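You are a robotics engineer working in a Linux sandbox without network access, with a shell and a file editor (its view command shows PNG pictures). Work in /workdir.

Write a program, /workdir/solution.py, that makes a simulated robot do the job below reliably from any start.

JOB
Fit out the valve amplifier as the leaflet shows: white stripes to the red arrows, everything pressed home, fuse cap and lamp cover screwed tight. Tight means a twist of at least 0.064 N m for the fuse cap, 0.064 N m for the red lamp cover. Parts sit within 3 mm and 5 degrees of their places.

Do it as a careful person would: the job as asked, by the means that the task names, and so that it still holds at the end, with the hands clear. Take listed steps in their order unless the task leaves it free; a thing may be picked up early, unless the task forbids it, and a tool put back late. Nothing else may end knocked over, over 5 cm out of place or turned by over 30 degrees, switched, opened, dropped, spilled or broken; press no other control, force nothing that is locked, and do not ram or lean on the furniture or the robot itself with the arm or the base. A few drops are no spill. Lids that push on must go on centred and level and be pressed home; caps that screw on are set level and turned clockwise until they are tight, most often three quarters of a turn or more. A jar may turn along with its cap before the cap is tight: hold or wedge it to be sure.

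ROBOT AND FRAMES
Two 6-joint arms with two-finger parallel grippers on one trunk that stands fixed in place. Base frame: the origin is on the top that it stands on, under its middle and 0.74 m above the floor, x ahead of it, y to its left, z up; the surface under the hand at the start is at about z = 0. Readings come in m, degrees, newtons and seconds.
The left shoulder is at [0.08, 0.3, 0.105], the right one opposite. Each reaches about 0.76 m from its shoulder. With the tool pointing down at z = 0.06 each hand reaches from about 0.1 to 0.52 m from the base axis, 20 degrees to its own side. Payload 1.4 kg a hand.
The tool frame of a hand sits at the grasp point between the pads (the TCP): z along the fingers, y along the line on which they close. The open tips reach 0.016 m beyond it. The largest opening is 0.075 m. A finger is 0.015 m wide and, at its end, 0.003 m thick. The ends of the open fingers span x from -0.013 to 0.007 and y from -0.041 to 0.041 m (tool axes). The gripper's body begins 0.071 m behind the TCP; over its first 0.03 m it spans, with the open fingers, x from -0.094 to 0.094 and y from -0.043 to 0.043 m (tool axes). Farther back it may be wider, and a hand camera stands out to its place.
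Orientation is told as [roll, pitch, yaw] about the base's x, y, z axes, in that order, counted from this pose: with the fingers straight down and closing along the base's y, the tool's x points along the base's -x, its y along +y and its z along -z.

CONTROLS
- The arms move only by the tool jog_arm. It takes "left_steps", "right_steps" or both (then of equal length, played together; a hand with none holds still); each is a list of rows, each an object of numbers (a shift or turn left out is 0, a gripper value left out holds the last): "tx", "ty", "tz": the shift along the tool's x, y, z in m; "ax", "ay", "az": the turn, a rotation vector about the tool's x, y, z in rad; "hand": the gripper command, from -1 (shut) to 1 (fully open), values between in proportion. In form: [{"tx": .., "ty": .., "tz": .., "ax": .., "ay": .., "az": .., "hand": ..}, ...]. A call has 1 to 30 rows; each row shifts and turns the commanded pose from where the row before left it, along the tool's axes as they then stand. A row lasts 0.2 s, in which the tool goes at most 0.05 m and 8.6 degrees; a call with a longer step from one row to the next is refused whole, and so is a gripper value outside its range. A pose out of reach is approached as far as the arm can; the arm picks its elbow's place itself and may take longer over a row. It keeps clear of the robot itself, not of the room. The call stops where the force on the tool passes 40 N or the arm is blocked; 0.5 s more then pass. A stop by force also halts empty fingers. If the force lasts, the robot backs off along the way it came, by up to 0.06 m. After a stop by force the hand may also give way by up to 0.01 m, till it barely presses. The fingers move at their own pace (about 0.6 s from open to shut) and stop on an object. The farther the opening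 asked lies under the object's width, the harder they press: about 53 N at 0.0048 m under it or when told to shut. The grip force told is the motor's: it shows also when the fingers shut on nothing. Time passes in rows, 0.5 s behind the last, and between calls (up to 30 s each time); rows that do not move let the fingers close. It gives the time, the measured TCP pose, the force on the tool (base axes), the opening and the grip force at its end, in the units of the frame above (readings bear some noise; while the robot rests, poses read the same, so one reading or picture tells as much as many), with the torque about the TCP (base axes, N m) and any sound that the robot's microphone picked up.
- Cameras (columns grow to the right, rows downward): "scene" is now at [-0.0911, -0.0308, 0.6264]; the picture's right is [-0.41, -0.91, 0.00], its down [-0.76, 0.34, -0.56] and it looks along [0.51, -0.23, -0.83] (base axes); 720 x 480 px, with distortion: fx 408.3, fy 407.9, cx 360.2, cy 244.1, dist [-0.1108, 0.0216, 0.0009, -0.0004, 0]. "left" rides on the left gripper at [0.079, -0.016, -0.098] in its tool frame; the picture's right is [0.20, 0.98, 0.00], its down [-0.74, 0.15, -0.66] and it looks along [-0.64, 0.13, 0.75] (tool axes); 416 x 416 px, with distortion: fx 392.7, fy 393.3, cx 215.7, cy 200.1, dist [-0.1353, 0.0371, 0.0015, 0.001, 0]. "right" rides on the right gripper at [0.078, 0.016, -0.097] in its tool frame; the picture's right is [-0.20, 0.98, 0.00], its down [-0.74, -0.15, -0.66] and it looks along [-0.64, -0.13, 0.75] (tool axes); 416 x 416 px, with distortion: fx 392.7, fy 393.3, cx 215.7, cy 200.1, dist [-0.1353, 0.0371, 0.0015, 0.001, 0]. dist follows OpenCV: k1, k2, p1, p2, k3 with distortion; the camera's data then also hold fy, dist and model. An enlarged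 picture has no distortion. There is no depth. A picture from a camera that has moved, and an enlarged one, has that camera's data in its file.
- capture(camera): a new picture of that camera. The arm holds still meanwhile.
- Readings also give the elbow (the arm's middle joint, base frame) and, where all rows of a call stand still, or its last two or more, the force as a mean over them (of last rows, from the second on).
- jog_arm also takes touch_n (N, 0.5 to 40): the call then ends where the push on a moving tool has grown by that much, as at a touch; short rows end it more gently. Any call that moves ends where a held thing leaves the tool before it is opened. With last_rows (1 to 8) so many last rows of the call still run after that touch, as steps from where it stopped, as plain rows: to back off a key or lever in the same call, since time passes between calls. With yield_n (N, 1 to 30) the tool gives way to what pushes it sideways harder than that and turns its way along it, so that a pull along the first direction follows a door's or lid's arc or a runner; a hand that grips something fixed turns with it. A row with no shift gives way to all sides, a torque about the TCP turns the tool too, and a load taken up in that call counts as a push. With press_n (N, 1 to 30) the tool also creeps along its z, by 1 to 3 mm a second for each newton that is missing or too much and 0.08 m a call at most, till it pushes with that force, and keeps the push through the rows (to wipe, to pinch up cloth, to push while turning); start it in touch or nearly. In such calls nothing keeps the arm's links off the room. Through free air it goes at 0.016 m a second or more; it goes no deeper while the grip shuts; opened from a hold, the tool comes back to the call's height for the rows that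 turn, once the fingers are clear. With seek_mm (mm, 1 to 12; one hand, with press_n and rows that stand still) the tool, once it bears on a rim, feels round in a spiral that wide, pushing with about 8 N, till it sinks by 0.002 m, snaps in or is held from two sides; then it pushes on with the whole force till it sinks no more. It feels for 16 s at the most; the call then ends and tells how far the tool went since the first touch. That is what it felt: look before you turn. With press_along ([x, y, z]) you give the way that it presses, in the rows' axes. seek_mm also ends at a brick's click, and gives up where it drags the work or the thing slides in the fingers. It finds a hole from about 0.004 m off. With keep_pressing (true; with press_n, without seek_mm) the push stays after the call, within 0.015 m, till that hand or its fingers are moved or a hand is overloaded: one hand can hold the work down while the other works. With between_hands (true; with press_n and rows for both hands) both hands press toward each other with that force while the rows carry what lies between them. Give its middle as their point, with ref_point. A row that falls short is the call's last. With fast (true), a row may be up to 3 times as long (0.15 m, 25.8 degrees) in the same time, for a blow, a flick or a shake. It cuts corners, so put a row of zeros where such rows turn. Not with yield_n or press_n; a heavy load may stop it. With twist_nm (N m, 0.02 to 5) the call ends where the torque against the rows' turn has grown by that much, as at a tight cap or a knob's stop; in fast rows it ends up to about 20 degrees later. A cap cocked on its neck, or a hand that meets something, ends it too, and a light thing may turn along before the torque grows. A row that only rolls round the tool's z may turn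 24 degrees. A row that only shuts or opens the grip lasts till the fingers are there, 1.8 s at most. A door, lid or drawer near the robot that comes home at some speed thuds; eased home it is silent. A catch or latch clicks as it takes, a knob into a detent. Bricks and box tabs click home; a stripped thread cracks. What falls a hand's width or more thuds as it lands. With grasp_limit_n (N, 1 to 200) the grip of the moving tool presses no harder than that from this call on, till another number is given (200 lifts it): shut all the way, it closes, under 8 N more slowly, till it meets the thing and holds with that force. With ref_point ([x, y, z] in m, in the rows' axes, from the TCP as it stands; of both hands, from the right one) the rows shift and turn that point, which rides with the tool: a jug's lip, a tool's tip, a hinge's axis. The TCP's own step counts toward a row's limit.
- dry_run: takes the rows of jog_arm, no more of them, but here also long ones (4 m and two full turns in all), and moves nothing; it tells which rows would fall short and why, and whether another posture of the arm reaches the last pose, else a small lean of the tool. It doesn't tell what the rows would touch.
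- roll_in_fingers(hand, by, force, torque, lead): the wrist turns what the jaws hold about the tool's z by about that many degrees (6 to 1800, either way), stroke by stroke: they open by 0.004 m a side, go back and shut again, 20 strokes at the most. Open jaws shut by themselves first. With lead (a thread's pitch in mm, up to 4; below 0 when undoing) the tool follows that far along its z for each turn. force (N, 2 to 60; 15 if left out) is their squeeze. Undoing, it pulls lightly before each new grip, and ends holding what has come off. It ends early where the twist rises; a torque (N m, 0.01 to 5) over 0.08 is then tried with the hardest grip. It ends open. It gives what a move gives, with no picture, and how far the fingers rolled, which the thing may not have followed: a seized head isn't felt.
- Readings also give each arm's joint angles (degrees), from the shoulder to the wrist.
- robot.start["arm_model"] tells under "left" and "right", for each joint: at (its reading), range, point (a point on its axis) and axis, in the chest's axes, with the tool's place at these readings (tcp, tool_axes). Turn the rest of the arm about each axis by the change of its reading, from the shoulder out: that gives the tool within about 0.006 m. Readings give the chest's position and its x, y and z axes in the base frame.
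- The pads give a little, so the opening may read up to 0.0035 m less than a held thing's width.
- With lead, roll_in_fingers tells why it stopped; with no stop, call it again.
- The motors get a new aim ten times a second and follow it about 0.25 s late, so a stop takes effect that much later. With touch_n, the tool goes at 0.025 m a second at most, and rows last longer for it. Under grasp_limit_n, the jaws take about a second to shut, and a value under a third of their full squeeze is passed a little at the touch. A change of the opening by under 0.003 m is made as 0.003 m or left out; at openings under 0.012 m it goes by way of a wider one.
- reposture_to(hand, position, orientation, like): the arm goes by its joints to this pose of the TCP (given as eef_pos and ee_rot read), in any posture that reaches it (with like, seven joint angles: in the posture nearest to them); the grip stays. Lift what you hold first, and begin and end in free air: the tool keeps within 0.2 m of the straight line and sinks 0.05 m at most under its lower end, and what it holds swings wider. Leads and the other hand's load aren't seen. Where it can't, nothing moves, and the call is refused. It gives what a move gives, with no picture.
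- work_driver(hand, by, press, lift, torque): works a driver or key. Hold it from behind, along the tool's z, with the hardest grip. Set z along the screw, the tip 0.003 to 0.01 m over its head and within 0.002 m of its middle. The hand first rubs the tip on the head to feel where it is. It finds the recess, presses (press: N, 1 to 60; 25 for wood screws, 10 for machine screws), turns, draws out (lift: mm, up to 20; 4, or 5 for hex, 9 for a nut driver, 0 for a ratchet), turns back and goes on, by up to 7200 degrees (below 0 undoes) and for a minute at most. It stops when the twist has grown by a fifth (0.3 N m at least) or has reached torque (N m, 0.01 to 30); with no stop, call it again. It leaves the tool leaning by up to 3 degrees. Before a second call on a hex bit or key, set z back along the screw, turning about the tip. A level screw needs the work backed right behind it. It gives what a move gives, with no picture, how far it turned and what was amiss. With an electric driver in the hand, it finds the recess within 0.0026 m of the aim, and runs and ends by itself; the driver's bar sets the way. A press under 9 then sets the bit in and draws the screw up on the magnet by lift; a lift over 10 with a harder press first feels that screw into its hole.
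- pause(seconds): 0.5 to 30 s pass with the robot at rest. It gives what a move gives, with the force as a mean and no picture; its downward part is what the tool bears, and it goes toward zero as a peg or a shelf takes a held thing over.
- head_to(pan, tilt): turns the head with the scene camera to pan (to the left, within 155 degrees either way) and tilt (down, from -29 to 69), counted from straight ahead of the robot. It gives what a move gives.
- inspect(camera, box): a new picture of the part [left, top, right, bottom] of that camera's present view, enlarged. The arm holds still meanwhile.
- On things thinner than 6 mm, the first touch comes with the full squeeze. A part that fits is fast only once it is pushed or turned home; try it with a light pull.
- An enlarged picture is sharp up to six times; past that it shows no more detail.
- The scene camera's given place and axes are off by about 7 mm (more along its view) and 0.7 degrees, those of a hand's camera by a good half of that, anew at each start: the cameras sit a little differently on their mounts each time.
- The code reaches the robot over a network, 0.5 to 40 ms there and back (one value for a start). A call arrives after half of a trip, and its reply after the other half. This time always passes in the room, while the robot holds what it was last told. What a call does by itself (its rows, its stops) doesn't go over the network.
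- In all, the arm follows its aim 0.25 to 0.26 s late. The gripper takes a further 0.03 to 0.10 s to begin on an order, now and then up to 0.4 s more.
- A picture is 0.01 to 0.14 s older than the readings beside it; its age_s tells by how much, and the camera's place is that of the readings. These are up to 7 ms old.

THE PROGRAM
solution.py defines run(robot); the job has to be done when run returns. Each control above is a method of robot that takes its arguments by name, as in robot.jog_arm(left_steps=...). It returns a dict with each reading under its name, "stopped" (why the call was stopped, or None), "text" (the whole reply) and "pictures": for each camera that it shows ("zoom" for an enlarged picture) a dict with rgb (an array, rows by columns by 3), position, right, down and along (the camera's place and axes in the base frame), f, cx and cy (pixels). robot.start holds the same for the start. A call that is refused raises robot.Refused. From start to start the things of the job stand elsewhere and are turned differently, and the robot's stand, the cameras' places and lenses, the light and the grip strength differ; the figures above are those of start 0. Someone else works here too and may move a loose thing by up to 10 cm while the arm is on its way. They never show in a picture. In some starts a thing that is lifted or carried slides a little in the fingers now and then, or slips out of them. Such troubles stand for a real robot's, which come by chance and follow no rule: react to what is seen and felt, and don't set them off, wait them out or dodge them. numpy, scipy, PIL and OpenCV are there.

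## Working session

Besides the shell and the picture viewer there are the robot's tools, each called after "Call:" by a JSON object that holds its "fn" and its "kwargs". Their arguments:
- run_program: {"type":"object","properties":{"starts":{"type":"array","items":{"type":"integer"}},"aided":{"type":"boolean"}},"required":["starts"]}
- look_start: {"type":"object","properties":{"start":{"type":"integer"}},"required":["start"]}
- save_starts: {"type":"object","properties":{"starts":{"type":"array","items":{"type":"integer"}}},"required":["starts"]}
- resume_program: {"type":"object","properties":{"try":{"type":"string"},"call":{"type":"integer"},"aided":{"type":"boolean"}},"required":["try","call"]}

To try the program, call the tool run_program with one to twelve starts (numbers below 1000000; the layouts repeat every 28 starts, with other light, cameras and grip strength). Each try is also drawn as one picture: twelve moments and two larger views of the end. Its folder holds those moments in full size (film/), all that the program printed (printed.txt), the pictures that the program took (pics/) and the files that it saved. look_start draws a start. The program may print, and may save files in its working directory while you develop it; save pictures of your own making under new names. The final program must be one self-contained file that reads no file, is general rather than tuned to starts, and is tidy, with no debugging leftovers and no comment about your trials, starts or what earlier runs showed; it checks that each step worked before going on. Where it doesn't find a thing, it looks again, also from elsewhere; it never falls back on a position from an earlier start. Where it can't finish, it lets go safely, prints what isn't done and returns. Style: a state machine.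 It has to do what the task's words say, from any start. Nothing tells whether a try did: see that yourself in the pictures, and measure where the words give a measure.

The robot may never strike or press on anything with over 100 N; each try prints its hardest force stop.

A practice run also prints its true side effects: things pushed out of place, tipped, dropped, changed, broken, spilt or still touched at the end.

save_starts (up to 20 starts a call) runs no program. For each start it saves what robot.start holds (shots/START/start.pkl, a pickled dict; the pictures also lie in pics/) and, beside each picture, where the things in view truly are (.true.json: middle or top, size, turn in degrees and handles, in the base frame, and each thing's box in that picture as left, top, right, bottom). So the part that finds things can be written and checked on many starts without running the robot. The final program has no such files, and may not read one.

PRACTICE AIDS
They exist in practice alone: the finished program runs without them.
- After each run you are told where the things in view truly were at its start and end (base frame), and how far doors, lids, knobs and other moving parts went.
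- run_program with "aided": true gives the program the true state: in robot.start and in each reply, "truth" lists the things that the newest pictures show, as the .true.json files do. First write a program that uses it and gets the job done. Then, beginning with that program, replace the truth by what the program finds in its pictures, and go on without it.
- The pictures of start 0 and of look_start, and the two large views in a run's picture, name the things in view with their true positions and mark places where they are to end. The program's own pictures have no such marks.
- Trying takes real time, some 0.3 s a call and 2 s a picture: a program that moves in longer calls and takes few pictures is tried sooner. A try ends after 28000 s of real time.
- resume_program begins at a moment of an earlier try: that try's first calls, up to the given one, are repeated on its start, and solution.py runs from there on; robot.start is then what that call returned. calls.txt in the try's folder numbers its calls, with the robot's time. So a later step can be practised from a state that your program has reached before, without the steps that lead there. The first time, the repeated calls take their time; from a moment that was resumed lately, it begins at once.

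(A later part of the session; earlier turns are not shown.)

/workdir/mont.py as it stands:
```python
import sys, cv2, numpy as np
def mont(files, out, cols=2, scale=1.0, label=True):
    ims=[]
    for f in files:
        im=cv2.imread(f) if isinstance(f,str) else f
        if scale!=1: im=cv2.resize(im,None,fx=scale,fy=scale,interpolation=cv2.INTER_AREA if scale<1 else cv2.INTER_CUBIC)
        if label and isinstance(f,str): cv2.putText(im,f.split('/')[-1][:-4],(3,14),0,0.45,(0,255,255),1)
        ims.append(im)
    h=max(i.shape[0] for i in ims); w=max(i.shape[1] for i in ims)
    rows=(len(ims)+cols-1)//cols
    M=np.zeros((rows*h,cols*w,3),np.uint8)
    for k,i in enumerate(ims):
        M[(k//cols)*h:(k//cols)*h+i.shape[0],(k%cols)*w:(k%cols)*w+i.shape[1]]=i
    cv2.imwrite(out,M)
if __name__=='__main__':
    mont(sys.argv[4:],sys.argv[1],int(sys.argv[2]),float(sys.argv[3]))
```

```bash
cd /workdir; cat src/80_eyes.py
```

```text
# ----------------------------------------------------------------------------
# Moving the arms about, and looking
# ----------------------------------------------------------------------------

class Arms:
    """Moves one arm at a time among all that is known, with the other one parked."""

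    def __init__(self, rig, bench):
        self.rig, self.bench = rig, bench
        self.side, self.held, self.grip = "right", None, None
        self.unexplored = [box(bench.chassis, (-0.2, -0.6, -0.1), (0.5, 0.6, 0.11))]

    def router(self, side, opening):
        on_tool, other = hand_spheres(side, opening), other_side(side)
        if self.held and side == self.side:
            spheres = self.held.spheres()
            on_tool = np.vstack([on_tool, np.column_stack([apply(self.grip, spheres[:, :3]), spheres[:, 3]])])
        return Router(side, self.bench.obstacles([self.held]) + self.unexplored + idle_arm(other, self.rig.joints(other)), on_tool)

    def move(self, side, goal, opening=None, tries=3):
        router = self.router(side, min(self.rig.width(side), opening or FULL_OPENING))
        try:
            self.rig.jog(side, router.rows(router.route(self.rig.joints(side), goal)), opening, fast=True)
        except Astray:
            if tries == 1:
                raise
            self.move(side, goal, opening, tries - 1)

    def park(self, side):
        if sweep(self.rig.joints(side), PARK) > 1:
            self.move(side, PARK)

    def park_both(self):
        for side in (self.side, other_side(self.side)):
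            self.park(side)

    def can_reach(self, goal):
        try:
            self.router(self.side, self.rig.width(self.side)).route(self.rig.joints(self.side), goal)
        except Trouble:
            return False
        return True

    def travel(self, side, goal, opening=None):
        self.park(other_side(side))
        self.side = side
        self.move(side, goal, opening)

    def follow(self):
        """Brings the held part's pose up to date; returns the tool's."""
        tool = self.rig.tool(self.side)
        self.held.frame = tool @ self.grip
        return tool

    def views(self, side, point, distances):
        """Postures in which the hand's camera looks at a point from clear air, and its poses there."""
        swing, slope, roll, distance = (grid.ravel() for grid in np.meshgrid(
            heading(circle(18)), np.array([5, 20, 35, 48]) * DEG, heading(circle(18)), distances))
        turns = axis_turn(2, swing) @ axis_turn(1, slope) @ axis_turn(2, roll) @ TOOL_DOWN
        cameras = pose(turns, point + distance[:, None] * (0.12 * turns[..., 1] - turns[..., 2]))
        joints = joints_for(side, cameras @ inverse(self.rig.calibration.mount(side)))
        good = np.flatnonzero(joint_margin(joints) > 6 * DEG)
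        router = self.router(side, self.rig.width(side)) if self.held else empty_hand(side, FULL_OPENING, self.bench.obstacles() + self.unexplored)
        good = good[router.gaps(joints[good]) > 0.025]
        return joints[good], cameras[good]


class Eyes:
    """Keeps the bench and the calibration up to date from pictures."""

    def __init__(self, rig, bench, arms):
        self.rig, self.bench, self.arms = rig, bench, arms
        self.gains = {camera: np.ones(3) for camera in rig.lenses}
        self.unseen = np.zeros((0, 3))

    def screens(self, camera, without=(), fixtures=None):
        rig, solids = self.rig, list(self.bench.fixtures() if fixtures is None else fixtures)
        solids += [solid for part in self.bench.parts if part.sure and part not in without for solid in part.solids()]
        solids += [solid for side in SIDES for solid in arm_solids(side, rig.joints(side))[:1 if side == camera else None]]
        fingers = [corners for side in SIDES for corners in finger_corners(rig.tool(side), rig.width(side))]
        return Screens([solid.corners() for solid in solids] + fingers)

    def sight(self, picture, without=(), fixtures=None):
        screens = self.screens(picture.camera, without, fixtures)
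        gains = white_balance(picture, self.bench.chassis, screens)
        if gains is not None:
            self.gains[picture.camera] = gains
        return Sight(picture, self.gains[picture.camera], screens)

    def register(self, picture, reach):
        """Takes in the marks of the chassis that a picture shows; returns how many."""
        return self.rig.calibration.take_in(picture, self.screens(picture.camera), reach)

    # Calibrating

    def calibrate(self):
        rig, bench = self.rig, self.bench
        rig.turn_head(bench.chassis[:3, 3])
        corners = apply(bench.chassis, [(x, y, DECK_Z) for x in (-0.09, 0.09) for y in (-0.17, 0.17)])
        if not self.register(rig.look_closely("scene", corners), 0.025):
            raise Trouble("the chassis does not show clearly")
        for side in SIDES:
            bench.move_chassis(rig.calibration.chassis)
            self.calibrate_arm(side)
        rig.calibration.fix_chassis()
        bench.move_chassis(rig.calibration.chassis)

    def calibrate_arm(self, side):
        """Looks at the chassis in postures that differ as much as they can."""
        rig, used, pictures, good = self.rig, [], [], 0
        for y in (0.1, -0.1, 0.05, -0.05, 0.0, 0.1, -0.1, 0.05, -0.05):
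            joints, cameras = self.arms.views(side, apply(self.bench.chassis, (0, y + 0.03 * SIDES[side], DECK_Z)), (0.22, 0.28, 0.36))
            if len(joints) and good < 5:
                novelty = np.min([np.minimum(abs(joints - before)[:, 3:], 50 * DEG).sum(1) for before in used], 0) if used else 0
                best = np.argmin(8 * cameras[:, 2, 3] + 4 * cameras[:, 2, 2] + sweep(joints, rig.joints(side)) / 10 - novelty / (30 * DEG))
                used.append(joints[best])
                self.arms.travel(side, joints[best], FULL_OPENING)
                pictures.append(rig.look(side))
                good += self.register(pictures[-1], 0.025) > 0
        self.arms.park(side)
        rig.calibration.take_in_fingertips(pictures + [rig.look(side)], rig.width(side))
        if good < 2:
            raise Trouble(f"the {side} hand's camera does not find the chassis")

    # Finding parts

    def survey(self):
        """Goes over the whole mat with the head's camera."""
        rig, bench, wide, tiles = self.rig, self.bench, [], []
        for y in (-0.39, -0.165, 0.51, 0.285, 0.06):
            wide.append(rig.turn_head(apply(bench.chassis, (0, y, 0))))
            for x in (-0.23, 0, 0.24):
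                tile = rig.look_closely("scene", apply(bench.chassis, [(x + u, y + v, 0.02) for u in (-0.12, 0.12) for v in (-0.113, 0.113)]), 0.05)
                if tile:
                    self.register(tile, 0.012)
                    tiles.append(tile)
        rig.calibration.head_moved()
        for picture in wide + tiles:
            rig.calibration.locate(picture)
        sights = [self.sight(picture, fixtures=bench.fixtures()[:-4]) for picture in wide + tiles]
        bench.rack = fit_outline(sights, bench.rack, board_outline(RACK_HALF, RACK_TOP), "wood")
        bench.tray = fit_outline(sights, bench.tray, board_outline(TRAY_HALF, TRAY_TOP), "wood")
        bench.leaflet = fit_outline(sights, bench.leaflet, leaflet_outline, "pale")
        sights, screens = sights[len(wide):], self.screens("scene")
        for sight in sights:
            sight.screens = screens
        self.find_rack(max(sights, key=lambda sight: len(rack_holes(sight, bench.rack)[0])), 0.02)
        self.arms.unexplored, self.unseen = [], bench.ground_cells()
        self.take_stock(sights)

    def take_stock(self, sights):
        """Adds the missing parts that show to the bench, in the place of doubtful ones, and strikes off the ground that was seen."""
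        bench = self.bench
        bench.parts = [part for part in bench.parts if part.sure or not any(sight.sees(part.middle) for sight in sights)]
        fuse = find_fuse(sights, bench) if bench.missing(FUSE) else None
        bench.parts += [fuse] if fuse else []
        kinds = KINDS
        while kinds:
            found = [part for part in find_parts(sights, bench, [kind for kind in kinds if bench.missing(kind) > 0])
                     if not any(overlap(part, other) or overlap(other, part) for other in bench.parts)]
            bench.parts += found
            kinds = [kind for kind in KINDS if any(part.kind is kind and part.sure for part in found)]
        ranked = sorted(bench.parts, key=lambda part: -part.quality - part.fitted)
        bench.parts = [part for kind in KINDS for part in [part for part in ranked if part.kind is kind][:kind.count]]
        for sight in sights:
            pixels = sight.picture.project(self.unseen)
            bare = (sight.share(pixels, COLOURS.index("ground")) > 0.6) | (sight.picture.camera != "scene")
            self.unseen = self.unseen[~(bare & sight.picture.holds(pixels, 25) & sight.sees(self.unseen))]

    def review(self, picture, chosen=None):
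        """Measures the loose parts that a hand's picture shows whole, gives up those that are gone, and takes in new ones."""
        sight = self.sight(picture)
        for part in self.bench.loose():
            sight.screens = self.screens(picture.camera, [part])
            whole = sight.sees(part.corners() + 0.002 * UP).mean() > 0.8 and picture.scale_at(part.middle) < 0.0009
            if part is chosen or whole and not part.examined and not part.in_rack:
                met = refit(sight, self.bench, part)
                part.quality = max(met, part.quality)
                if met < DOUBTFUL * part.kind.least:
                    self.give_up(part)
        if chosen in self.bench.parts:
            self.bench.parts = [part for part in self.bench.parts if part is chosen or part.handled or not overlap(chosen, part)]
        sight.screens = self.screens(picture.camera)
        self.take_stock([sight])

    def give_up(self, part):
        """Strikes a part off the bench and marks the ground round it to be searched."""
        self.bench.parts.remove(part)
        cells = self.bench.ground_cells()
        far = np.linalg.norm(self.unseen - part.middle, axis=1) >= 0.13
        self.unseen = np.vstack([self.unseen[far], cells[np.linalg.norm(cells - part.middle, axis=1) < 0.13]])

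    def search(self):
        """Looks with a hand's camera at the likeliest ground not yet seen; returns whether there was any."""
        rig, bench = self.rig, self.bench
        sure = [solid for part in bench.parts if part.sure for solid in part.solids()]
        while len(self.unseen):
            weights = bench.chance_of_parts(self.unseen) * (gaps(sure, self.unseen[:, None], 0.006, floor=False) > 0)
            for part in bench.parts:
                weights += (not part.sure) * 5 * (np.linalg.norm(self.unseen - part.middle, axis=1) < 0.025)
            apart = np.linalg.norm(self.unseen[:, None] - self.unseen, axis=-1)
            centre = np.argmax((apart < 0.07) @ weights)
            if weights[apart[centre] < 0.07].sum() < 2:
                break
            target, near, choices = self.unseen[centre], apart[centre] < 0.16, []
            screens = Screens([solid.corners() for solid in bench.fixtures() + sure])
            for side in SIDES:
                joints, cameras = self.arms.views(side, target, (0.24, 0.32))
                effort = sweep(joints, rig.joints(side)) / 60 + 0.1 * (side != self.arms.side)
                for index in np.argsort(effort + cameras[:, 2, 2])[:120:2]:
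                    pixels = rig.lenses[side].project(self.unseen[near], cameras[index])
                    shows = rig.lenses[side].holds(pixels, 30) & (pixels[:, 1] < 280) & ~screens.hide(cameras[index, :3, 3], self.unseen[near])
                    choices.append((weights[near] @ shows * np.exp(-effort[index]), side, joints[index]))
            gain, side, joints = max(choices, key=lambda choice: choice[0], default=(0, None, None))
            if gain > 1:
                self.arms.travel(side, joints, FULL_OPENING)
                picture = rig.look(side)
                self.register(picture, 0.008)
                self.review(picture)
                self.unseen = self.unseen[np.linalg.norm(self.unseen - target, axis=1) > 0.02]
                return True
            self.unseen = self.unseen[apart[centre] > 0.04]
        return False

    # Looking at the rack

    def find_rack(self, sight, doubt):
        """Measures the rack, which may be off by so much; returns whether enough of its holes show."""
        holes, pixels = rack_holes(sight, self.bench.rack)
        rack = self.rig.calibration.take_in_rack(sight.picture, self.bench.rack, holes, pixels, doubt) if len(holes) > 1 else None
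        if rack is not None:
            self.bench.move_rack(rack)
        return rack is not None

    def look_at_rack(self, posture):
        """Measures the rack from above, past the held part, with the arm near to the posture in which it is to work there."""
        rig, arms, side = self.rig, self.arms, self.arms.side
        holes = apply(self.bench.rack, np.insert(RACK_HOLES, 2, RACK_TOP + 0.002, axis=1))
        joints, cameras = arms.views(side, holes.mean(0), (0.24, 0.3))
        mount = rig.calibration.mount(side)
        points = apply(mount @ inverse(cameras), (holes[:, None] + 0.014 * circle(4)).reshape(-1, 3))
        hand = Screens(finger_corners(pose(), rig.width(side)) + [Part(arms.held.kind, arms.grip).corners()])
        lens, screens = rig.lenses[side], Screens([solid.corners() for solid in self.bench.obstacles([arms.held])])
        shows = lens.holds(lens.project(points, mount), 4) & ~hand.hide(mount[:3, 3], points)
        shows = shows.reshape(len(joints), -1, 4).all(-1)
        costs = abs(joints - posture) @ (3, 1, 1, 1, 2, 1) / (30 * DEG)
        near = np.argsort(costs - shows.sum(1))[:30]
        counts = [np.sum(shows[index] & ~screens.hide(cameras[index, :3, 3], holes)) for index in near]
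        for index in near[np.argsort(costs[near] - 5 * np.sqrt(counts))][:9:4]:
            if arms.can_reach(joints[index]):
                arms.travel(side, joints[index])
                arms.follow()
                if self.find_rack(self.sight(self.look_with_hand()), 0.008):
                    return

    # Looking at one part

    def look_with_hand(self):
        picture = self.rig.look(self.arms.side)
        self.register(picture, 0.008)
        return picture

    def view(self, part):
        """Brings a hand's camera to a clear view of a part's side, and of its end if that tells which way round it is."""
        rig, choices = self.rig, []
        screens, slant = Screens([solid.corners() for solid in self.bench.obstacles([part])]), 0.6 if part.kind is SHIELD else 0.0
        for side, distances in itertools.product(SIDES, ((0.2, 0.26), (0.33, 0.4))):
            joints, cameras = self.arms.views(side, part.middle, distances)
            facing = unit(cameras[:, :3, 3] - part.middle) @ part.frame[:3, 2]
            costs = sweep(joints, rig.joints(side)) / 15 + (side != self.arms.side) + 4 * np.maximum(abs(abs(facing) - slant), 0.3 - slant / 3)
            for index in np.argsort(costs)[:40]:
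                upper_arm = Screens([idle_arm(side, joints[index])[0].corners()])
                hidden = np.any([some.hide(cameras[index, :3, 3], part.corners() + 0.002 * UP) for some in (screens, upper_arm)], 0).mean()
                choices.append((costs[index] + 10 * hidden + 15 * distances[0], side, joints[index]))
        if choices:
            _, side, joints = sorted(choices, key=lambda choice: choice[0])[min(7 * part.setbacks, len(choices) - 1)]
            self.arms.travel(side, joints, FULL_OPENING)

    def examine(self, part):
        self.view(part)
        self.review(self.look_with_hand(), part)
        if part not in self.bench.parts:
            raise Trouble(f"no {part.kind.name} shows where it was expected")
        part.examined = True

    def check(self, part):
        """Measures a part once more from just short of the hold on it."""
        bench, picture = self.bench, self.look_with_hand()
        sight = self.sight(picture, [part])
        if part.in_rack:
            self.find_rack(sight, 0.005)
        met = refit(sight, bench, part, 0.002)
        if met < DOUBTFUL * part.kind.least and sight.sees(part.corners() + 0.002 * UP).mean() > 0.45:
            part.examined = False
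            raise Trouble(f"the {part.kind.name} does not show from above the hold")
        foot, axis = bench.rested(part)
        if met > part.kind.least:
            part.frame = self.rig.calibration.take_in_level(picture, part.middle, foot[2] + axis[2] * part.kind.length / 2) @ part.frame

    def look_in_hand(self, target=None, level=None):
        """Measures how the part sits between the fingers, with its foot on the level if that is known.

        Returns the sight, which also takes in the target.
        """
        arms, rig, part = self.arms, self.rig, self.arms.held
        arms.follow()
        picture = self.look_with_hand()
        tool = arms.follow()
        if part.kind.length < 0.05:
            picture = rig.look_closely(arms.side, np.vstack([part.corners()] + ([] if target is None else [target])), 0.008) or picture
        sight = self.sight(picture, [part])
        if fit_held(sight, part, tool) < 0.5 * part.kind.least:
            raise Mistaken(f"what the fingers hold does not look like the {part.kind.name}")
        if level is not None:
            ray = part.frame[:3, 3] - sight.eye
            part.frame = shifted(part.frame, ray * np.clip((level - part.frame[2, 3]) / ray[2], -0.015, 0.015))
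        if part.kind.stripe:
            find_stripe(sight, part)
        arms.grip = inverse(tool) @ part.frame
        sight.screens = self.screens(arms.side, fixtures=[])
        return sight

    def find_holder(self, sight, kind, place):
        """Where the foot of a holder on the deck shows."""
        frame, met = fit_edges(sight, kind, pose(place=place), place, 0.0018 * np.eye(6)[:2])
        return frame[:3, 3] if met > DOUBTFUL * kind.least else place

    def find_seated(self, part):
        """A part in its seat as the hand's camera shows it from close by, or None where no such part shows."""
        rig, picture = self.rig, self.look_with_hand()
        if part.kind.length < 0.05:
            picture = rig.look_closely(self.arms.side, part.corners(), 0.015) or picture
        sight = self.sight(picture, [part])
        moves, starts = np.diag([0.001, 0.001, 0.0015, 1.5 * DEG, 1.5 * DEG, 0]), np.vstack([2 * circle(4), -1.5 * UP, 2.5 * UP])
        frame, met = fit_near(sight, part.kind, part.frame, part.frame[:3, 3], moves, starts @ np.eye(3, 6))
        seen = Part(part.kind, frame)
        if part.kind.stripe:
            find_stripe(sight, seen)
        return seen if met > 0.85 * part.kind.least else None
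```

```bash
cd /workdir; sed -n 285,352p src/50_parts.py; sed -n 1,150p src/70_plan.py
```

```text
        if part.seat:
            return part.frame[:3, 3], UP
        return self.stood(part.kind, part.middle, axis[2] > 0) if part.stands else self.laid(part.kind, part.middle, heading(axis))

    def laid(self, kind, middles, headings):
        """Feet and axes of a part that has come to lie at these places, maybe with one end up on the tray."""
        level = np.stack([np.cos(headings), np.sin(headings), 0 * headings], -1)
        along = np.union1d(kind.heights, np.linspace(0, kind.length, 9)) - kind.length / 2
        radii = kind.radius_at(along + kind.length / 2)
        off = beside(self.tray, TRAY_HALF, middles[..., None, :] + along[:, None] * level[..., None, :])
        on_tray = np.where(off < radii, TRAY_TOP + np.sqrt(np.maximum(radii ** 2 - off ** 2, 0)), 0)
        ground = self.level_at(middles)[..., None]
        least = np.maximum(radii + ground * (ground > TRAY_TOP), on_tray)
        rises = np.arange(-12, 13) * DEG * (1 if kind.length > 0.03 else 0.42)
        middle_z = (least[..., None, :] - rises[:, None] * along).max(-1)
        rise = rises[np.argmin(middle_z + 1e-4 * abs(rises), -1)]
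        axes = unit(level + rise[..., None] * UP)
        return middles * (1, 1, 0) + middle_z.min(-1)[..., None] * UP - axes * kind.length / 2, axes


@dataclass(eq=False)
class Seat:
    """A place on the chassis, in the leaflet's step.

    A part's foot has to pass the ledges, of which the first is the rim, finds its way in from as far off as the play,
    and is let go at the level, from where it may still drop. The camera sees both best when the foot is
    as high as the view over the rim. Where there is a slide, the part is slid in aslant from so far off;
    it is below zero if the part has the hole.
    """

    step: int
    kind: Kind
    place: tuple
    ledges: tuple
    level: float
    play: float
    snaps: bool = False
    holder: Kind = None
    view: float = 0.012
    drop: float = 0.0
    slide: float = 0.0
    slant: float = 12 * DEG
    done: bool = False
    redone: bool = False
    setbacks: int = 0

    @property
    def rim(self):
        return self.ledges[0]

    @property
    def lift(self):
        return self.rim - self.level + self.view

    def frame(self, chassis):
        return chassis @ flat_pose(*self.place, np.pi, self.level)


def leaflet_seats():
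    sockets = [(2, TALL, BACK_SOCKETS[0]), (2, TALL, BACK_SOCKETS[1]), (2, RECTIFIER, BACK_SOCKETS[2])]
    sockets += [(3, CAPACITOR, place) for place in FRONT_SOCKETS[3:]] + [(4, SHORT, place) for place in FRONT_SOCKETS[:3]]
    seats = [Seat(step, kind, place, (SOCKET_Z,), 0.045, 0.0013, True, SOCKET) for step, kind, place in sockets]
    seats += [Seat(5, SHIELD, place, (0.045 + SHORT.length, 0.078, SOCKET_Z), 0.055, 0.0013, True) for place in FRONT_SOCKETS[:3]]
    seats += [Seat(6, FUSE, FUSE_HOLDER, (0.081,), 0.063, 0.0005, holder=FUSE_POST, view=0.018, drop=0.006, slide=0.0022),
              Seat(6, BULB, LAMP_HOLDER, (0.069,), 0.06, 0.0007, holder=LAMP_POST, view=0.022, drop=0.003, slide=0.0022),
              Seat(7, CAP, FUSE_HOLDER, (0.09, 0.082), 0.078, 0.0007, holder=FUSE_POST, view=0.018),
              Seat(7, COVER, LAMP_HOLDER, (0.083, 0.07), 0.066, 0.0007, holder=LAMP_POST, view=0.018)]
    return seats + [Seat(8, KNOB, place, (0.0685,), 0.059, 0.001, True, SHAFT, slide=-0.0022) for place in SHAFTS]


# ----------------------------------------------------------------------------
# Planning how a part gets to its seat, by way of rests where it is gripped anew
# ----------------------------------------------------------------------------

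PARK = np.array([0, -45, 100, 20, 90, 0]) * DEG
SPINS = 24
SPIN_STEP = 2 * np.pi / SPINS
LEANS = np.array([0] + [sign * lean for lean in (8, 16, 24, 32, 40, 45, 50, 55, 60, 68, 79, 90, 105, 120) for sign in (1, -1)]) * DEG
FINGER_ROOM, LEAST_GAP, LEAST_MARGIN, HOVER = 0.005, 0.003, 3 * DEG, 0.035
HOPELESS, ARC_STEP = 20.0, 8 * DEG
DECK_RESTS = [(-0.066, -0.045), (0.03, 0.155), (0.0, -0.168)]
RACK_RESTS = [(-0.062, 0.0), (0.062, 0.0)]
TRAY_RESTS = [(x, y) for x in (-0.045, 0.02, 0.085) for y in (-0.04, 0.04)]


@functools.cache
def grasps_of(kind):
    """The ways to hold a part: for each the side, the opening and the tool's pose in the part's frame.

    The fingers close across the axis. With no lean they point down along it; the hand's camera is on the x side.
    """
    heights, solids, grasps = np.linspace(0, kind.length, 100), Part(kind, pose()).solids(), []
    for height, lean in itertools.product(np.array(kind.holds) * MM, LEANS):
        bite = np.clip(kind.radius_at(height) - 0.006, 0.002, 0.006)
        tool = pose(axis_turn(1, lean) @ np.diag([1, -1, -1]), (0, 0, height)) @ pose(place=(0, 0, bite - TIP_Z))
        x, _, z = apply(inverse(tool), heights[:, None] * UP).T
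        radius = kind.radius_at(heights[(z < TIP_Z) & (z > -0.04) & (x < FINGER_EDGE_X) & (x > finger_back(z))]).max()
        for side in SIDES:
            palm = hand_spheres(side, 0)
            palm = palm[palm[:, 2] < -0.06]
            if radius < kind.radius_at(height) + 0.0012 and gaps(solids, apply(tool, palm[:, :3]), palm[:, 3], floor=False) > 0.006:
                grasps.append((side, 2 * (kind.radius + FINGER_ROOM), tool))
    return grasps


def margins(calibration, side, joints):
    return joint_margin(joints - calibration.joint_errors(side, np.zeros(6)))


def empty_hand(side, opening, solids):
    """A router for the open hand while the other arm is parked."""
    return Router(side, solids + idle_arm(other_side(side), PARK), hand_spheres(side, opening))


def room_for(calibration, router, tools):
    """The gap round the arm at tool poses; -1 where it does not reach."""
    joints = joints_for(router.side, tools)
    good = margins(calibration, router.side, joints) > LEAST_MARGIN / 2
    room = np.full(good.shape, -1.0)
    room[good] = router.gaps(joints[good])
    return room


def way_off(calibration, router, tool, length):
    """The shift, between the fingers, by which the tool best gets clear from a pose, and the least gap on that way."""
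    back, inward = -tool[:3, 2], unit((arm_root(router.side) - tool[:3, 3]) * (1, 1, 0))
    ways = np.array([back, back + 0.5 * UP, back + 2 * UP, UP, UP + 0.5 * inward, back + UP + inward, back + 0.5 * inward, back + 2 * inward])
    ways = length * unit(ways - np.outer(ways @ tool[:3, 1], tool[:3, 1]))
    shares = np.array([0.15, 0.4, 0.7, 1.0])
    room = room_for(calibration, router, shifted(tool, ways[:, None] * shares[:, None]))
    best = np.argmax(np.minimum(room, 0.002 + 0.01 * shares).sum(1) + 3 * np.minimum(room.min(1), 0.003) - 0.0002 * np.arange(len(ways)))
    return ways[best], room[best].min()


def way_from(calibration, bench, part, side, opening, tool):
    """The same for the open hand, so far that it is well clear of the part."""
    router, hand = empty_hand(side, opening, bench.obstacles([part]) + part.solids()), hand_spheres(side, opening)
    way = None
    for length in (HOVER, 0.05, 0.065, 0.08):
        longer, room = way_off(calibration, router, tool, length)
        if way is not None and room < 0:
            break
        way = longer
        if gaps(part.solids(), apply(shifted(tool, way), hand[:, :3]), hand[:, 3], floor=False) > 0.009:
            break
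    return way, room


@dataclass(eq=False)
class Rest:
    """A pose in which a part may be, but for its spin, and how far it has to be lifted from there."""

    frame: np.ndarray
    lift: float = 0.02
    cost: float = 0.0


class Hole(Rest):
    """A rest in the rack, which a valve finds as it does a seat."""

    rim = RACK_TOP - 0.002
    ledges, play, slide, slant = (rim,), 0.0008, 0.0065, 20 * DEG


@dataclass
class Pick:
    """How a part is taken: the open hand comes to the tool pose from that pose shifted by the way."""

    cost: float
    side: str
    opening: float
    tool: np.ndarray
    way: np.ndarray


def rest_of(part):
    """The rest in which a part is, and its spin there."""
    if part.stands:
        return Rest(part.frame, max(part.depth + 0.007, 0.02)), 0
    frame = along_axis(part.frame[:3, 2], part.frame[:3, 3])
    return Rest(frame), round(heading((inverse(frame) @ part.frame)[:3, 0]) / SPIN_STEP)


def free_rests(bench, part, solids):
    """Places where a part can be put down: lying on the mat, standing on something flat, or in the rack."""
    kind, spots = part.kind, level_grid((0.1, 0.56), (-0.8, 0.7), 0.0, 0.025).reshape(-1, 3)
    spots = spots[on_mat(bench.chassis, spots, 0.08)]
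    room = np.min([gaps(solids, spots[:, None] + height * UP, 0.0, floor=False) for height in (0.003, 0.03)], 0)
    reach = np.min([abs(np.linalg.norm(spots - arm_root(side) * (1, 1, 0), axis=1) - 0.3) for side in SIDES], 0)
    merit, rests = np.where((room > min(kind.length / 2 + 0.012, FAR - 0.001)) & (reach < 0.2), room - 0.1 * reach, -np.inf), []
    for _ in range(14):
        spot = spots[np.argmax(merit)]
        if np.isinf(merit.max()):
            break
        merit[np.linalg.norm(spots - spot, axis=1) < 0.08] = -np.inf
        feet, axes = bench.laid(kind, np.tile(spot, (12, 1)), heading(circle(12)))
        rests += [Rest(along_axis(axis, foot), cost=0.2) for foot, axis in zip(feet, axes)]
        if kind.radius > 0.004 and not kind.stripe:
            rests.append(Rest(pose(place=spot), cost=0.1))
    raised = [Hole(bench.rack @ flat_pose(*hole, 0, RACK_FOOT), 0.032, 0.3) for hole in RACK_HOLES if kind.stripe]
    for frame, top, places in ((bench.chassis, DECK_Z, DECK_RESTS), (bench.rack, RACK_TOP, RACK_RESTS), (bench.tray, TRAY_TOP, TRAY_RESTS)):
        raised += [Rest(frame @ flat_pose(*place, 0, top), cost=0.3) for place in places if 0.006 < kind.radius < 0.012]
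    above = [rest.frame[:3, 3] + (rest.lift - 0.02 + kind.radius + 0.012) * UP for rest in raised]
    return rests + list(itertools.compress(raised, gaps(solids, np.reshape(above, (-1, 1, 3)), kind.radius, floor=False) > 0.006))


def crowding(gap):
    return 0.8 * np.clip(1.3 - gap / 0.01, 0, 1) ** 2 + 0.15 * np.clip(1 - gap / 0.03, 0, 1)


class Reaches:
    """All the ways in which an arm can hold a part at some rests; the fields are arrays of equal length."""

    def __init__(self, calibration, solids, part, rests, grasps, slant=0.15):
        frames, lifts = np.reshape([rest.frame for rest in rests], (-1, 4, 4)), np.array([rest.lift for rest in rests])
        holds = spun(np.arange(SPINS) * SPIN_STEP)[:, None] @ np.array([tool for _, _, tool in grasps])
        upward = np.einsum("ri,sgij->rsgj", frames[:, 2, :3], holds[..., :3, 1:3])
        level = (upward[..., 1] < -0.45) & (abs(upward[..., 0]) < slant)
```

```bash
cd /workdir; ls runs | tail -8; for s in 0 1 2 4 17; do echo "--- $s"; grep -E "TROUBLE|END|GIVE" runs/034_start$s/log.txt; done
```

```text
031_start6
032_start2
033_start6
034_start0
034_start1
034_start17
034_start2
034_start4
--- 0
 159 TROUBLE in grasp : the fingers did not close on the short valve
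 687 TROUBLE in set_down : the short valve does not go in
 735 TROUBLE in set_down : the short valve does not go in
1239 TROUBLE in insert : the valve shield has loosened what is under it
1521 TROUBLE in insert : the valve shield has loosened what is under it
1593 TROUBLE in grasp : the fingers did not close on the white fuse
1711 TROUBLE in grasp : the fingers did not close on the fuse cap
1731 TROUBLE in grasp : the fingers did not close on the fuse cap
1764    GIVE UP red lamp cover [-171.2 -372.2    9.8]
1764 TROUBLE in approach : no red lamp cover shows where it was expected
1777 TROUBLE in grasp : the red lamp cover has slipped out of the fingers
1777    GIVE UP red lamp cover [-221.2 -376.2   37.4]
1797 TROUBLE in grasp : the fingers did not close on the fuse cap
1811 TROUBLE in grasp : the fingers did not close on the fuse cap
1827 TROUBLE in grasp : the red lamp cover has slipped out of the fingers
1827    GIVE UP red lamp cover [-201.3 -377.3   36.8]
2315 END real 3650 cpu 341
--- 1
 951    GIVE UP cream knob [-214.9 -240.4    9. ]
1238 TROUBLE in grasp : the fingers did not close on the valve shield
1245    GIVE UP valve shield [ 237.8 -316.6   15.1]
1245    GIVE UP fuse cap [ 264.8 -359.1    9. ]
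1245 TROUBLE in approach : no valve shield shows where it was expected
1330 TROUBLE in insert : the valve shield has loosened what is under it
1453 TROUBLE in grasp : the fingers did not close on the fuse cap
1468 TROUBLE in grasp : the fingers did not close on the fuse cap
1615 TROUBLE in screw : no red lamp cover is between the fingers
1615    GIVE UP red lamp cover [ -65.3 -147.1   78.5]
1741 TROUBLE in grasp : the fingers did not close on the fuse cap
1757 TROUBLE in grasp : the fingers did not close on the fuse cap
1772 TROUBLE in grasp : the fingers did not close on the fuse cap
1979 TROUBLE in screw : no fuse cap is between the fingers
1979    GIVE UP fuse cap [-63.9 -86.   87. ]
2404 END real 3606 cpu 340
--- 2
 838 TROUBLE in approach : the valve shield does not show from above the hold
1086    GIVE UP valve shield [ 207.5 -304.2   17.2]
1086 TROUBLE in approach : no valve shield shows where it was expected
1585 TROUBLE in insert : the red lamp cover does not go in
1929 END real 2758 cpu 249
--- 4
 974 TROUBLE in approach : the valve shield does not show from above the hold
 982    GIVE UP valve shield [ 207.5 -326.9   14.9]
1455 TROUBLE in grasp : the fingers did not close on the red lamp cover
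1464    GIVE UP red lamp cover [  -3.5 -232.2   13.2]
1464 TROUBLE in approach : no red lamp cover shows where it was expected
1680 TROUBLE in insert : the red lamp cover does not go in
1885 TROUBLE in screw : the red lamp cover does not get tight
2025 TROUBLE in screw : the red lamp cover does not get tight
2303 END real 3653 cpu 278
--- 17
 247 END real 280 cpu 65
```

```bash
cd /workdir; awk '$1>=1680 && $1<=1900' runs/034_start0/log.txt | cut -c1-230
```

```text
1685    hover miss [-0.7 -1.   2.3]
1690    push 4.0 foot [ -63.6 -151.6   63.8] F [2.8 0.1 0.8]
1691    slide [ 0.8 -0.5 -0. ] -> True foot [ -63.3 -151.9   61.8] aim [ -62.8 -150.6   60. ]
1694 insert cpu 1.6 
1694    CONFIRM #196 pilot bulb q 0.81 d [0.3 0.6 0.3] tilt 2.3  
1694 confirm cpu 0.2 
1694 choose cpu 2.1 === fuse cap at [ 272.  -382.5    7.4] stands 1 may_seat 1 cost 9.3 right
1700    check #197 q 0.81 moved [-0.5  0.2 -0.2] stripe 0 or 1 
1704    check #198 q 0.78 moved [0.1 0.7 2.5] stripe 0 or 1 
1704    level 0.7 -> [-0.1  0.1 -0.3]
1706    check #199 q 0.81 moved [ 0.7  0.7 -0.1] stripe 0 or 1 
1706    level 0.4 -> [-0.   0.  -0.1]
1706 approach cpu 3.3 
1711 TROUBLE in grasp : the fingers did not close on the fuse cap
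1714 recover cpu 0.0 
1714 search cpu 0.0 [] unseen 449
1714 choose cpu 1.9 === fuse cap at [ 272.2 -380.8    9.3] stands 1 may_seat 1 cost 9.5 right
1719    check #200 q 0.86 moved [-2.6  3.7 -2.3] stripe 0 or 1 
1722    check #201 q 0.83 moved [-0.3 -0.7  1.8] stripe 0 or 1 
1722    level -0.2 -> [ 0.  -0.   0.1]
1725    check #202 q 0.84 moved [ 0.4 -1.5  1.5] stripe 0 or 1 
1725    level 1.4 -> [-0.1  0.1 -0.4]
1725 approach cpu 3.3 
1731 TROUBLE in grasp : the fingers did not close on the fuse cap
1733 recover cpu 0.0 
1733 search cpu 0.0 [] unseen 445
1733 choose cpu 1.0 === red lamp cover at [-212.  -121.9   11.1] stands 0 may_seat 1 cost 5.2 right
1738    check #203 q 0.81 moved [-0.6 -1.6 -0.9] stripe 0 or 1 
1738    would not reach right [4.1]
1742    check #204 q 0.64 moved [0.7 0.4 0.5] stripe 0 or 1 
1742    level 1.0 -> [ 0.  -0.  -0.1]
1742 approach cpu 0.7 
1747    take w 18.4 miss [ 1.9 -0.5  1. ] F [-1.4 -0.1  0.3] g 52.8
1748    inhand #205 q 0.60 reg 0 stripe 1 d [-0.1  0.8  1.4] [1.  0.1 0. ] foot [-219.4 -126.1   46.1] 
1748 grasp cpu 0.4 
1754 carry cpu 0.3 -> lay [-158.8 -372.1   10.9] toolz [ 25.3  -0.5 -96.7]
1754    inhand #206 q 0.61 reg 0 stripe 1 d [ 0.6 -0.3  0.3] [ 0.3 -0.1 -0. ] foot [-168.2 -372.    32.3] 
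1755    inhand #207 q 0.63 reg 0 stripe 1 d [-0.7 -0.2 -0.6] [-0.2  0.2 -0. ] foot [-167.  -372.6   31.9] 
1756    inhand #208 q 0.62 reg 0 stripe 1 d [-0.   0.2  0.5] [-0. -0.  0.] foot [-167.5 -374.2   31.6] 
1762 set_down cpu 1.0 
1762 choose cpu 1.3 === red lamp cover at [-171.2 -372.2    9.8] stands 0 may_seat 1 cost 2.7 right
1764    check #209 q 0.06 moved [0. 0. 0.] stripe 0 or 1 
1764    GIVE UP red lamp cover [-171.2 -372.2    9.8]
1764 TROUBLE in approach : no red lamp cover shows where it was expected
1764 recover cpu 0.0 
1766 search cpu 0.6 [] unseen 402
1766 search cpu 0.0 [] unseen 402
1766 choose cpu 1.2 === red lamp cover at [-189.5 -375.     9.9] stands 0 may_seat 1 cost 2.7 right
1770    check #210 q 0.57 moved [ 0.  -1.4  0.7] stripe 0 or 1 
1771    check #211 q 0.74 moved [-0.9  0.4  1.4] stripe 0 or 1 
1771    level 2.3 -> [-0.1  0.1 -0.4]
1771 approach cpu 0.9 
1775    take w 0.0 miss [-4.6  2.9 -6.3] F [-0.5  0.9  3.9] g 40.4
1777 TROUBLE in grasp : the red lamp cover has slipped out of the fingers
1777    GIVE UP red lamp cover [-221.2 -376.2   37.4]
1779 recover cpu 0.0 
1780 search cpu 0.7 [] unseen 415
1780 search cpu 0.0 [] unseen 415
1780 choose cpu 2.4 === fuse cap at [ 269.5 -379.3    9.9] stands 1 may_seat 1 cost 9.5 right
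1786    check #212 q 0.76 moved [-3.5 -4.2 -3.8] stripe 0 or 1 
1792    check #213 q 0.83 moved [1.7 1.4 3.3] stripe 0 or 1 
1792    level 0.4 -> [-0.   0.  -0.1]
1792 approach cpu 2.4 
1797 TROUBLE in grasp : the fingers did not close on the fuse cap
1799 recover cpu 0.0 
1799 search cpu 0.0 [] unseen 414
1799 choose cpu 2.1 === fuse cap at [ 267.7 -382.1    9.3] stands 1 may_seat 1 cost 9.7 right
1804    check #214 q 0.76 moved [ 8.  -8.3  0.9] stripe 0 or 1 
1807    check #215 q 0.80 moved [ 3.3  1.2 -0.5] stripe 0 or 1 
1807    level 0.7 -> [-0.1  0.1 -0.2]
1807 approach cpu 0.8 
1811 TROUBLE in grasp : the fingers did not close on the fuse cap
1813 recover cpu 0.0 
1813 search cpu 0.0 [] unseen 392
1813 choose cpu 1.1 === red lamp cover at [-169.1 -381.1   10.2] stands 0 may_seat 1 cost 2.9 right
1818    check #216 q 0.81 moved [-0.1 -1.2  2.1] stripe 0 or 1 
1822    check #217 q 0.76 moved [-0.2  0.3 -0.7] stripe 0 or 1 
1822    level 1.8 -> [-0.1  0.1 -0.3]
1822 approach cpu 0.8 
1826    take w 0.0 miss [-3.   5.8 -6.3] F [-0.3  2.9  2.4] g 40.9
1827 TROUBLE in grasp : the red lamp cover has slipped out of the fingers
1827    GIVE UP red lamp cover [-201.3 -377.3   36.8]
1829 recover cpu 0.0 
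1832 search cpu 1.0 [('red lamp cover', 1)] unseen 395
1834 search cpu 0.4 [('red lamp cover', 1)] unseen 355
1836 search cpu 0.4 [('red lamp cover', 1)] unseen 342
1839 search cpu 0.4 [('red lamp cover', 1)] unseen 332
1842 search cpu 0.3 [('red lamp cover', 1)] unseen 321
1848 search cpu 0.4 [('red lamp cover', 1)] unseen 227
1855 search cpu 0.3 [('red lamp cover', 1)] unseen 212
1857 search cpu 0.4 [('red lamp cover', 1)] unseen 190
1861 search cpu 0.5 [('red lamp cover', 1)] unseen 161
1863 search cpu 0.7 [] unseen 132
1863 search cpu 0.0 [] unseen 132
1863 choose cpu 1.3 === red lamp cover at [-163.5 -389.4    9.8] stands 0 may_seat 1 cost 3.4 right
1867    check #218 q 0.69 moved [-0.6 -1.   0.5] stripe 0 or 1 
1870    check #219 q 0.91 moved [0.3 2.1 2.2] stripe 0 or 1 
1870    level 2.3 -> [-0.1  0.2 -0.4]
1870 approach cpu 0.8 
1875    take w 14.6 miss [ 3.4 -4.5 -3.4] F [ 0.4  1.2 -0.9] g 52.7
1876    inhand #220 q 0.54 reg 0 stripe 1 d [-0.3  1.  -1.1] [ 8.9 -0.  -0. ] foot [-187.2 -384.3   34.5] 
1876 grasp cpu 0.2 
1884 carry cpu 3.0 -> stand [-47.2 281.1  22. ] toolz [ 80.9   1.5 -58.7]
1884    inhand #221 q 0.57 reg 0 stripe 1 d [-0.2  0.5 -0. ] [ 0.4 -0.  -0. ] foot [-43.9 278.7  44. ] 
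1890 set_down cpu 0.2 
1890 choose cpu 1.3 === red lamp cover at [-47.2 281.1  34.5] stands 1 may_seat 1 cost 0.5 right
1894    check #222 q 0.85 moved [ 9.5 -7.   0.8] stripe 0 or 1 
1894    level 0.8 -> [-0.  -0.  -0.1]
1894 approach cpu 0.4 
1899    take w 16.0 miss [0.1 0.8 2.2] F [1.3 1.3 1.5] g 53.1
1900    inhand #223 q 0.74 reg 0 stripe 1 d [1.2 0.5 0.2] [-0.1 -0.8  0. ] foot [-37.2 267.7  53.2] 
1900 grasp cpu 0.3 
```

```bash
cd /workdir; for s in 0 1 2 4 17; do echo "--- $s"; grep -E "   ! " runs/034_start$s/log.txt | grep -v -E "snap" | cut -c1-220; done; grep -h "take w" runs/034_start0/log.txt | cut -c1-100
```

```text
--- 0
1239    ! jog_arm heard: pop
1400    ! jog_arm heard: pop
1521    ! jog_arm heard: pop
1999    ! jog_arm stopped in row 3 (right hand): the held thing left the tool; the commanded pose is now the measured one
2123    ! jog_arm stopped in row 5 (right hand): the held thing left the tool; the commanded pose is now the measured one
2294    ! jog_arm right hand out of reach, approached as far as the arm can: row 3 (row 3: the arm would meet the robot's body; short by 0.005 m and 1.0 degrees)
2296    ! jog_arm right hand out of reach, approached as far as the arm can: row 3 (row 3: the arm would meet the robot's body; short by 0.018 m and 4.0 degrees)
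--- 1
1330    ! jog_arm heard: pop
1615    ! jog_arm stopped in row 1 (right hand): the held thing left the tool; the commanded pose is now the measured one
--- 2
1364    ! jog_arm stopped in row 4 (right hand): the held thing left the tool; the commanded pose is now the measured one
1726    ! jog_arm stopped in row 4 (right hand): the held thing left the tool; the commanded pose is now the measured one
1734    ! jog_arm stopped in row 4 (right hand): the held thing left the tool; the commanded pose is now the measured one
--- 4
1430    ! jog_arm stopped in row 4 (right hand): the held thing left the tool; the commanded pose is now the measured one
1819    ! jog_arm stopped in row 5 (right hand): the held thing left the tool; the commanded pose is now the measured one
1828    ! jog_arm stopped in row 5 (right hand): the held thing left the tool; the commanded pose is now the measured one
1837    ! jog_arm stopped in row 5 (right hand): the held thing left the tool; the commanded pose is now the measured one
1846    ! jog_arm stopped in row 4 (right hand): the held thing left the tool; the commanded pose is now the measured one
1854    ! jog_arm stopped in row 3 (right hand): the held thing left the tool; the commanded pose is now the measured one
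1863    ! jog_arm stopped in row 5 (right hand): the held thing left the tool; the commanded pose is now the measured one
1872    ! jog_arm stopped in row 3 (right hand): the held thing left the tool; the commanded pose is now the measured one
1881    ! jog_arm stopped in row 5 (right hand): the held thing left the tool; the commanded pose is now the measured one
1896    ! jog_arm stopped in row 3 (right hand): the held thing left the tool; the commanded pose is now the measured one
1904    ! jog_arm stopped in row 3 (right hand): the held thing left the tool; the commanded pose is now the measured one
1914    ! jog_arm stopped in row 3 (right hand): the held thing left the tool; the commanded pose is now the measured one
1923    ! jog_arm stopped in row 3 (right hand): the held thing left the tool; the commanded pose is now the measured one
1932    ! jog_arm stopped in row 3 (right hand): the held thing left the tool; the commanded pose is now the measured one
1939    ! jog_arm stopped in row 5 (right hand): the held thing left the tool; the commanded pose is now the measured one
1949    ! jog_arm stopped in row 3 (right hand): the held thing left the tool; the commanded pose is now the measured one
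1958    ! jog_arm stopped in row 3 (right hand): the held thing left the tool; the commanded pose is now the measured one
1967    ! jog_arm stopped in row 3 (right hand): the held thing left the tool; the commanded pose is now the measured one
1976    ! jog_arm stopped in row 3 (right hand): the held thing left the tool; the commanded pose is now the measured one
1983    ! jog_arm stopped in row 5 (right hand): the held thing left the tool; the commanded pose is now the measured one
1994    ! jog_arm stopped in row 3 (right hand): the held thing left the tool; the commanded pose is now the measured one
2003    ! jog_arm stopped in row 3 (right hand): the held thing left the tool; the commanded pose is now the measured one
2011    ! jog_arm stopped in row 5 (right hand): the held thing left the tool; the commanded pose is now the measured one
2021    ! jog_arm stopped in row 3 (right hand): the held thing left the tool; the commanded pose is now the measured one
2035    ! jog_arm stopped in row 3 (right hand): the held thing left the tool; the commanded pose is now the measured one
2043    ! jog_arm stopped in row 3 (right hand): the held thing left the tool; the commanded pose is now the measured one
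2051    ! jog_arm stopped in row 3 (right hand): the held thing left the tool; the commanded pose is now the measured one
2060    ! jog_arm stopped in row 3 (right hand): the held thing left the tool; the commanded pose is now the measured one
2068    ! jog_arm stopped in row 3 (right hand): the held thing left the tool; the commanded pose is now the measured one
2076    ! jog_arm stopped in row 3 (right hand): the held thing left the tool; the commanded pose is now the measured one
2084    ! jog_arm stopped in row 3 (right hand): the held thing left the tool; the commanded pose is now the measured one
2092    ! jog_arm stopped in row 3 (right hand): the held thing left the tool; the commanded pose is now the measured one
2100    ! jog_arm stopped in row 3 (right hand): the held thing left the tool; the commanded pose is now the measured one
2108    ! jog_arm stopped in row 3 (right hand): the held thing left the tool; the commanded pose is now the measured one
2115    ! jog_arm stopped in row 3 (right hand): the held thing left the tool; the commanded pose is now the measured one
2123    ! jog_arm stopped in row 3 (right hand): the held thing left the tool; the commanded pose is now the measured one
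--- 17
 174    take w 29.8 miss [-0.2  0.2 -0.6] F [0.7 0.1 1.7] g 52.9
 204    take w 30.8 miss [-1.9 -0.6 -1.3] F [-1.5 -1.6 -0.3] g 52.9
 256    take w 29.8 miss [-1.6  0.7  1.1] F [1.  1.  0.1] g 53.3
 280    take w 30.0 miss [0.2 0.3 0.5] F [1.3 2.1 1.3] g 52.7
 315    take w 30.8 miss [-0.   1.1 -0.3] F [-2.7 -2.6 -0.2] g 52.6
 359    take w 36.4 miss [-0.1 -2.   2.1] F [-1.4 -0.3 -0.8] g 52.7
 403    take w 31.8 miss [ 0.6  0.4 -0.1] F [0.2 0.5 1.4] g 53.4
 442    take w 32.8 miss [1.4 1.2 2.5] F [ 0.1 -0.7 -0.3] g 52.4
 477    take w 32.0 miss [-1.7  0.1  0.3] F [-1.7 -0.6 -0.7] g 52.9
 530    take w 31.8 miss [ 0.1 -0.5 -2.7] F [2.8 0.8 4.2] g 53.0
 552    take w 32.0 miss [ 1.2 -0.7  2.3] F [-0.7  0.8 -0.1] g 53.0
 587    take w 32.8 miss [-0.1  0.6 -0.8] F [-1.1 -1.   0.1] g 53.2
 632    take w 26.4 miss [-2.8 -0.3  3.4] F [ 0.8 -0.2  0.6] g 52.8
 768    take w 26.0 miss [-1.5 -1.9  2.1] F [-0.9 -1.1  1.4] g 53.2
 816    take w 26.4 miss [-0.9  0.6  1.1] F [0.7 0.3 1.6] g 53.0
 848    take w 26.8 miss [ 1.4 -1.8  1.7] F [-0.2 -0.3  0.8] g 53.1
 899    take w 26.0 miss [ 3.8 -0.9  1.8] F [-2.2 -0.6  1.5] g 53.1
 928    take w 26.0 miss [-0.4 -0.9  2. ] F [0.  1.1 0.5] g 52.8
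 985    take w 25.8 miss [0.2 1.9 2.5] F [ 0.1 -0.6 -0.1] g 52.5
1017    take w 26.4 miss [-1.1  1.5  3.1] F [-0.7 -1.  -0.3] g 53.0
1056    take w 23.2 miss [0.  1.8 0.4] F [-1.1  0.4  0.2] g 53.0
1072    take w 26.0 miss [1.3 0.4 1.6] F [-0.4 -0.4  0. ] g 53.2
1106    take w 26.8 miss [-2.2 -0.6  2.2] F [ 0.4 -0.6  1.6] g 52.7
1142    take w 34.2 miss [-0.6 -9.1  3. ] F [-0.4 -0.9  1.1] g 52.7
1172    take w 33.6 miss [ 1.  -0.4  1.8] F [-0.3 -1.4  1. ] g 52.9
1195    take w 33.4 miss [-0.4  0.1  1.6] F [ 0.  -0.5  1.3] g 52.8
1302    take w 33.2 miss [ 7.6  0.6 -3.2] F [ 2.3 -1.2  1.2] g 52.7
1330    take w 33.6 miss [0.8 0.8 1.4] F [0.4 0.3 1.1] g 52.8
1354    take w 33.2 miss [-0.2 -0.5  1.4] F [1.  1.1 1.4] g 52.9
1430    take w 34.2 miss [ 4.5 -8.5  3.1] F [ 2.  -0.3  1.2] g 53.2
1458    take w 34.0 miss [0.2 0.1 2.6] F [-2.1  0.1  0.7] g 52.9
1480    take w 34.2 miss [0.1 1.5 2.9] F [-0.3  0.4  0.4] g 52.9
1603    take w 4.8 miss [ 4.  -1.4 -2.7] F [0.2 1.5 0.5] g 53.5
1654    take w 8.0 miss [ 0.6  0.9 -0.3] F [-0.2 -0.2 -0.1] g 52.8
1747    take w 18.4 miss [ 1.9 -0.5  1. ] F [-1.4 -0.1  0.3] g 52.8
1775    take w 0.0 miss [-4.6  2.9 -6.3] F [-0.5  0.9  3.9] g 40.4
1826    take w 0.0 miss [-3.   5.8 -6.3] F [-0.3  2.9  2.4] g 40.9
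1875    take w 14.6 miss [ 3.4 -4.5 -3.4] F [ 0.4  1.2 -0.9] g 52.7
1899    take w 16.0 miss [0.1 0.8 2.2] F [1.3 1.3 1.5] g 53.1
2014    take w 19.0 miss [ 3.1 -2.7 -0.9] F [0.5 0.4 0.7] g 52.8
2033    take w 18.4 miss [1.  0.3 1. ] F [-0.1  0.5  0.4] g 52.6
2139    take w 19.0 miss [-0.3 -2.   1.6] F [-0.8  1.4 -0.1] g 53.5
2187    take w 18.6 miss [ 2.6 -0.4  1.6] F [-0.3  0.6  1.1] g 52.8
2231    take w 17.8 miss [-1.   0.9  0.6] F [-1.2  0.7  0.6] g 53.0
2274    take w 17.4 miss [-0.5  0.5 -1.6] F [-0.1  0.  -0.1] g 53.4
```

```bash
cd /workdir; rm -f /tmp/a.png; python mont.py /tmp/a.png 4 0.5 runs/034_start0/m/{199,202,213,215,211,217,219,220}.jpg; ls runs/034_start0 runs/034_start0/film | head -40
```

```text
runs/034_start0:
calls.txt
film
film.png
log.txt
m
pics
printed.txt
solution.py

runs/034_start0/film:
00_0s.png
01_49s.png
02_125s.png
03_253s.png
04_482s.png
05_596s.png
06_735s.png
07_1024s.png
08_1403s.png
09_1822s.png
10_2021s.png
11_2315s.png
```

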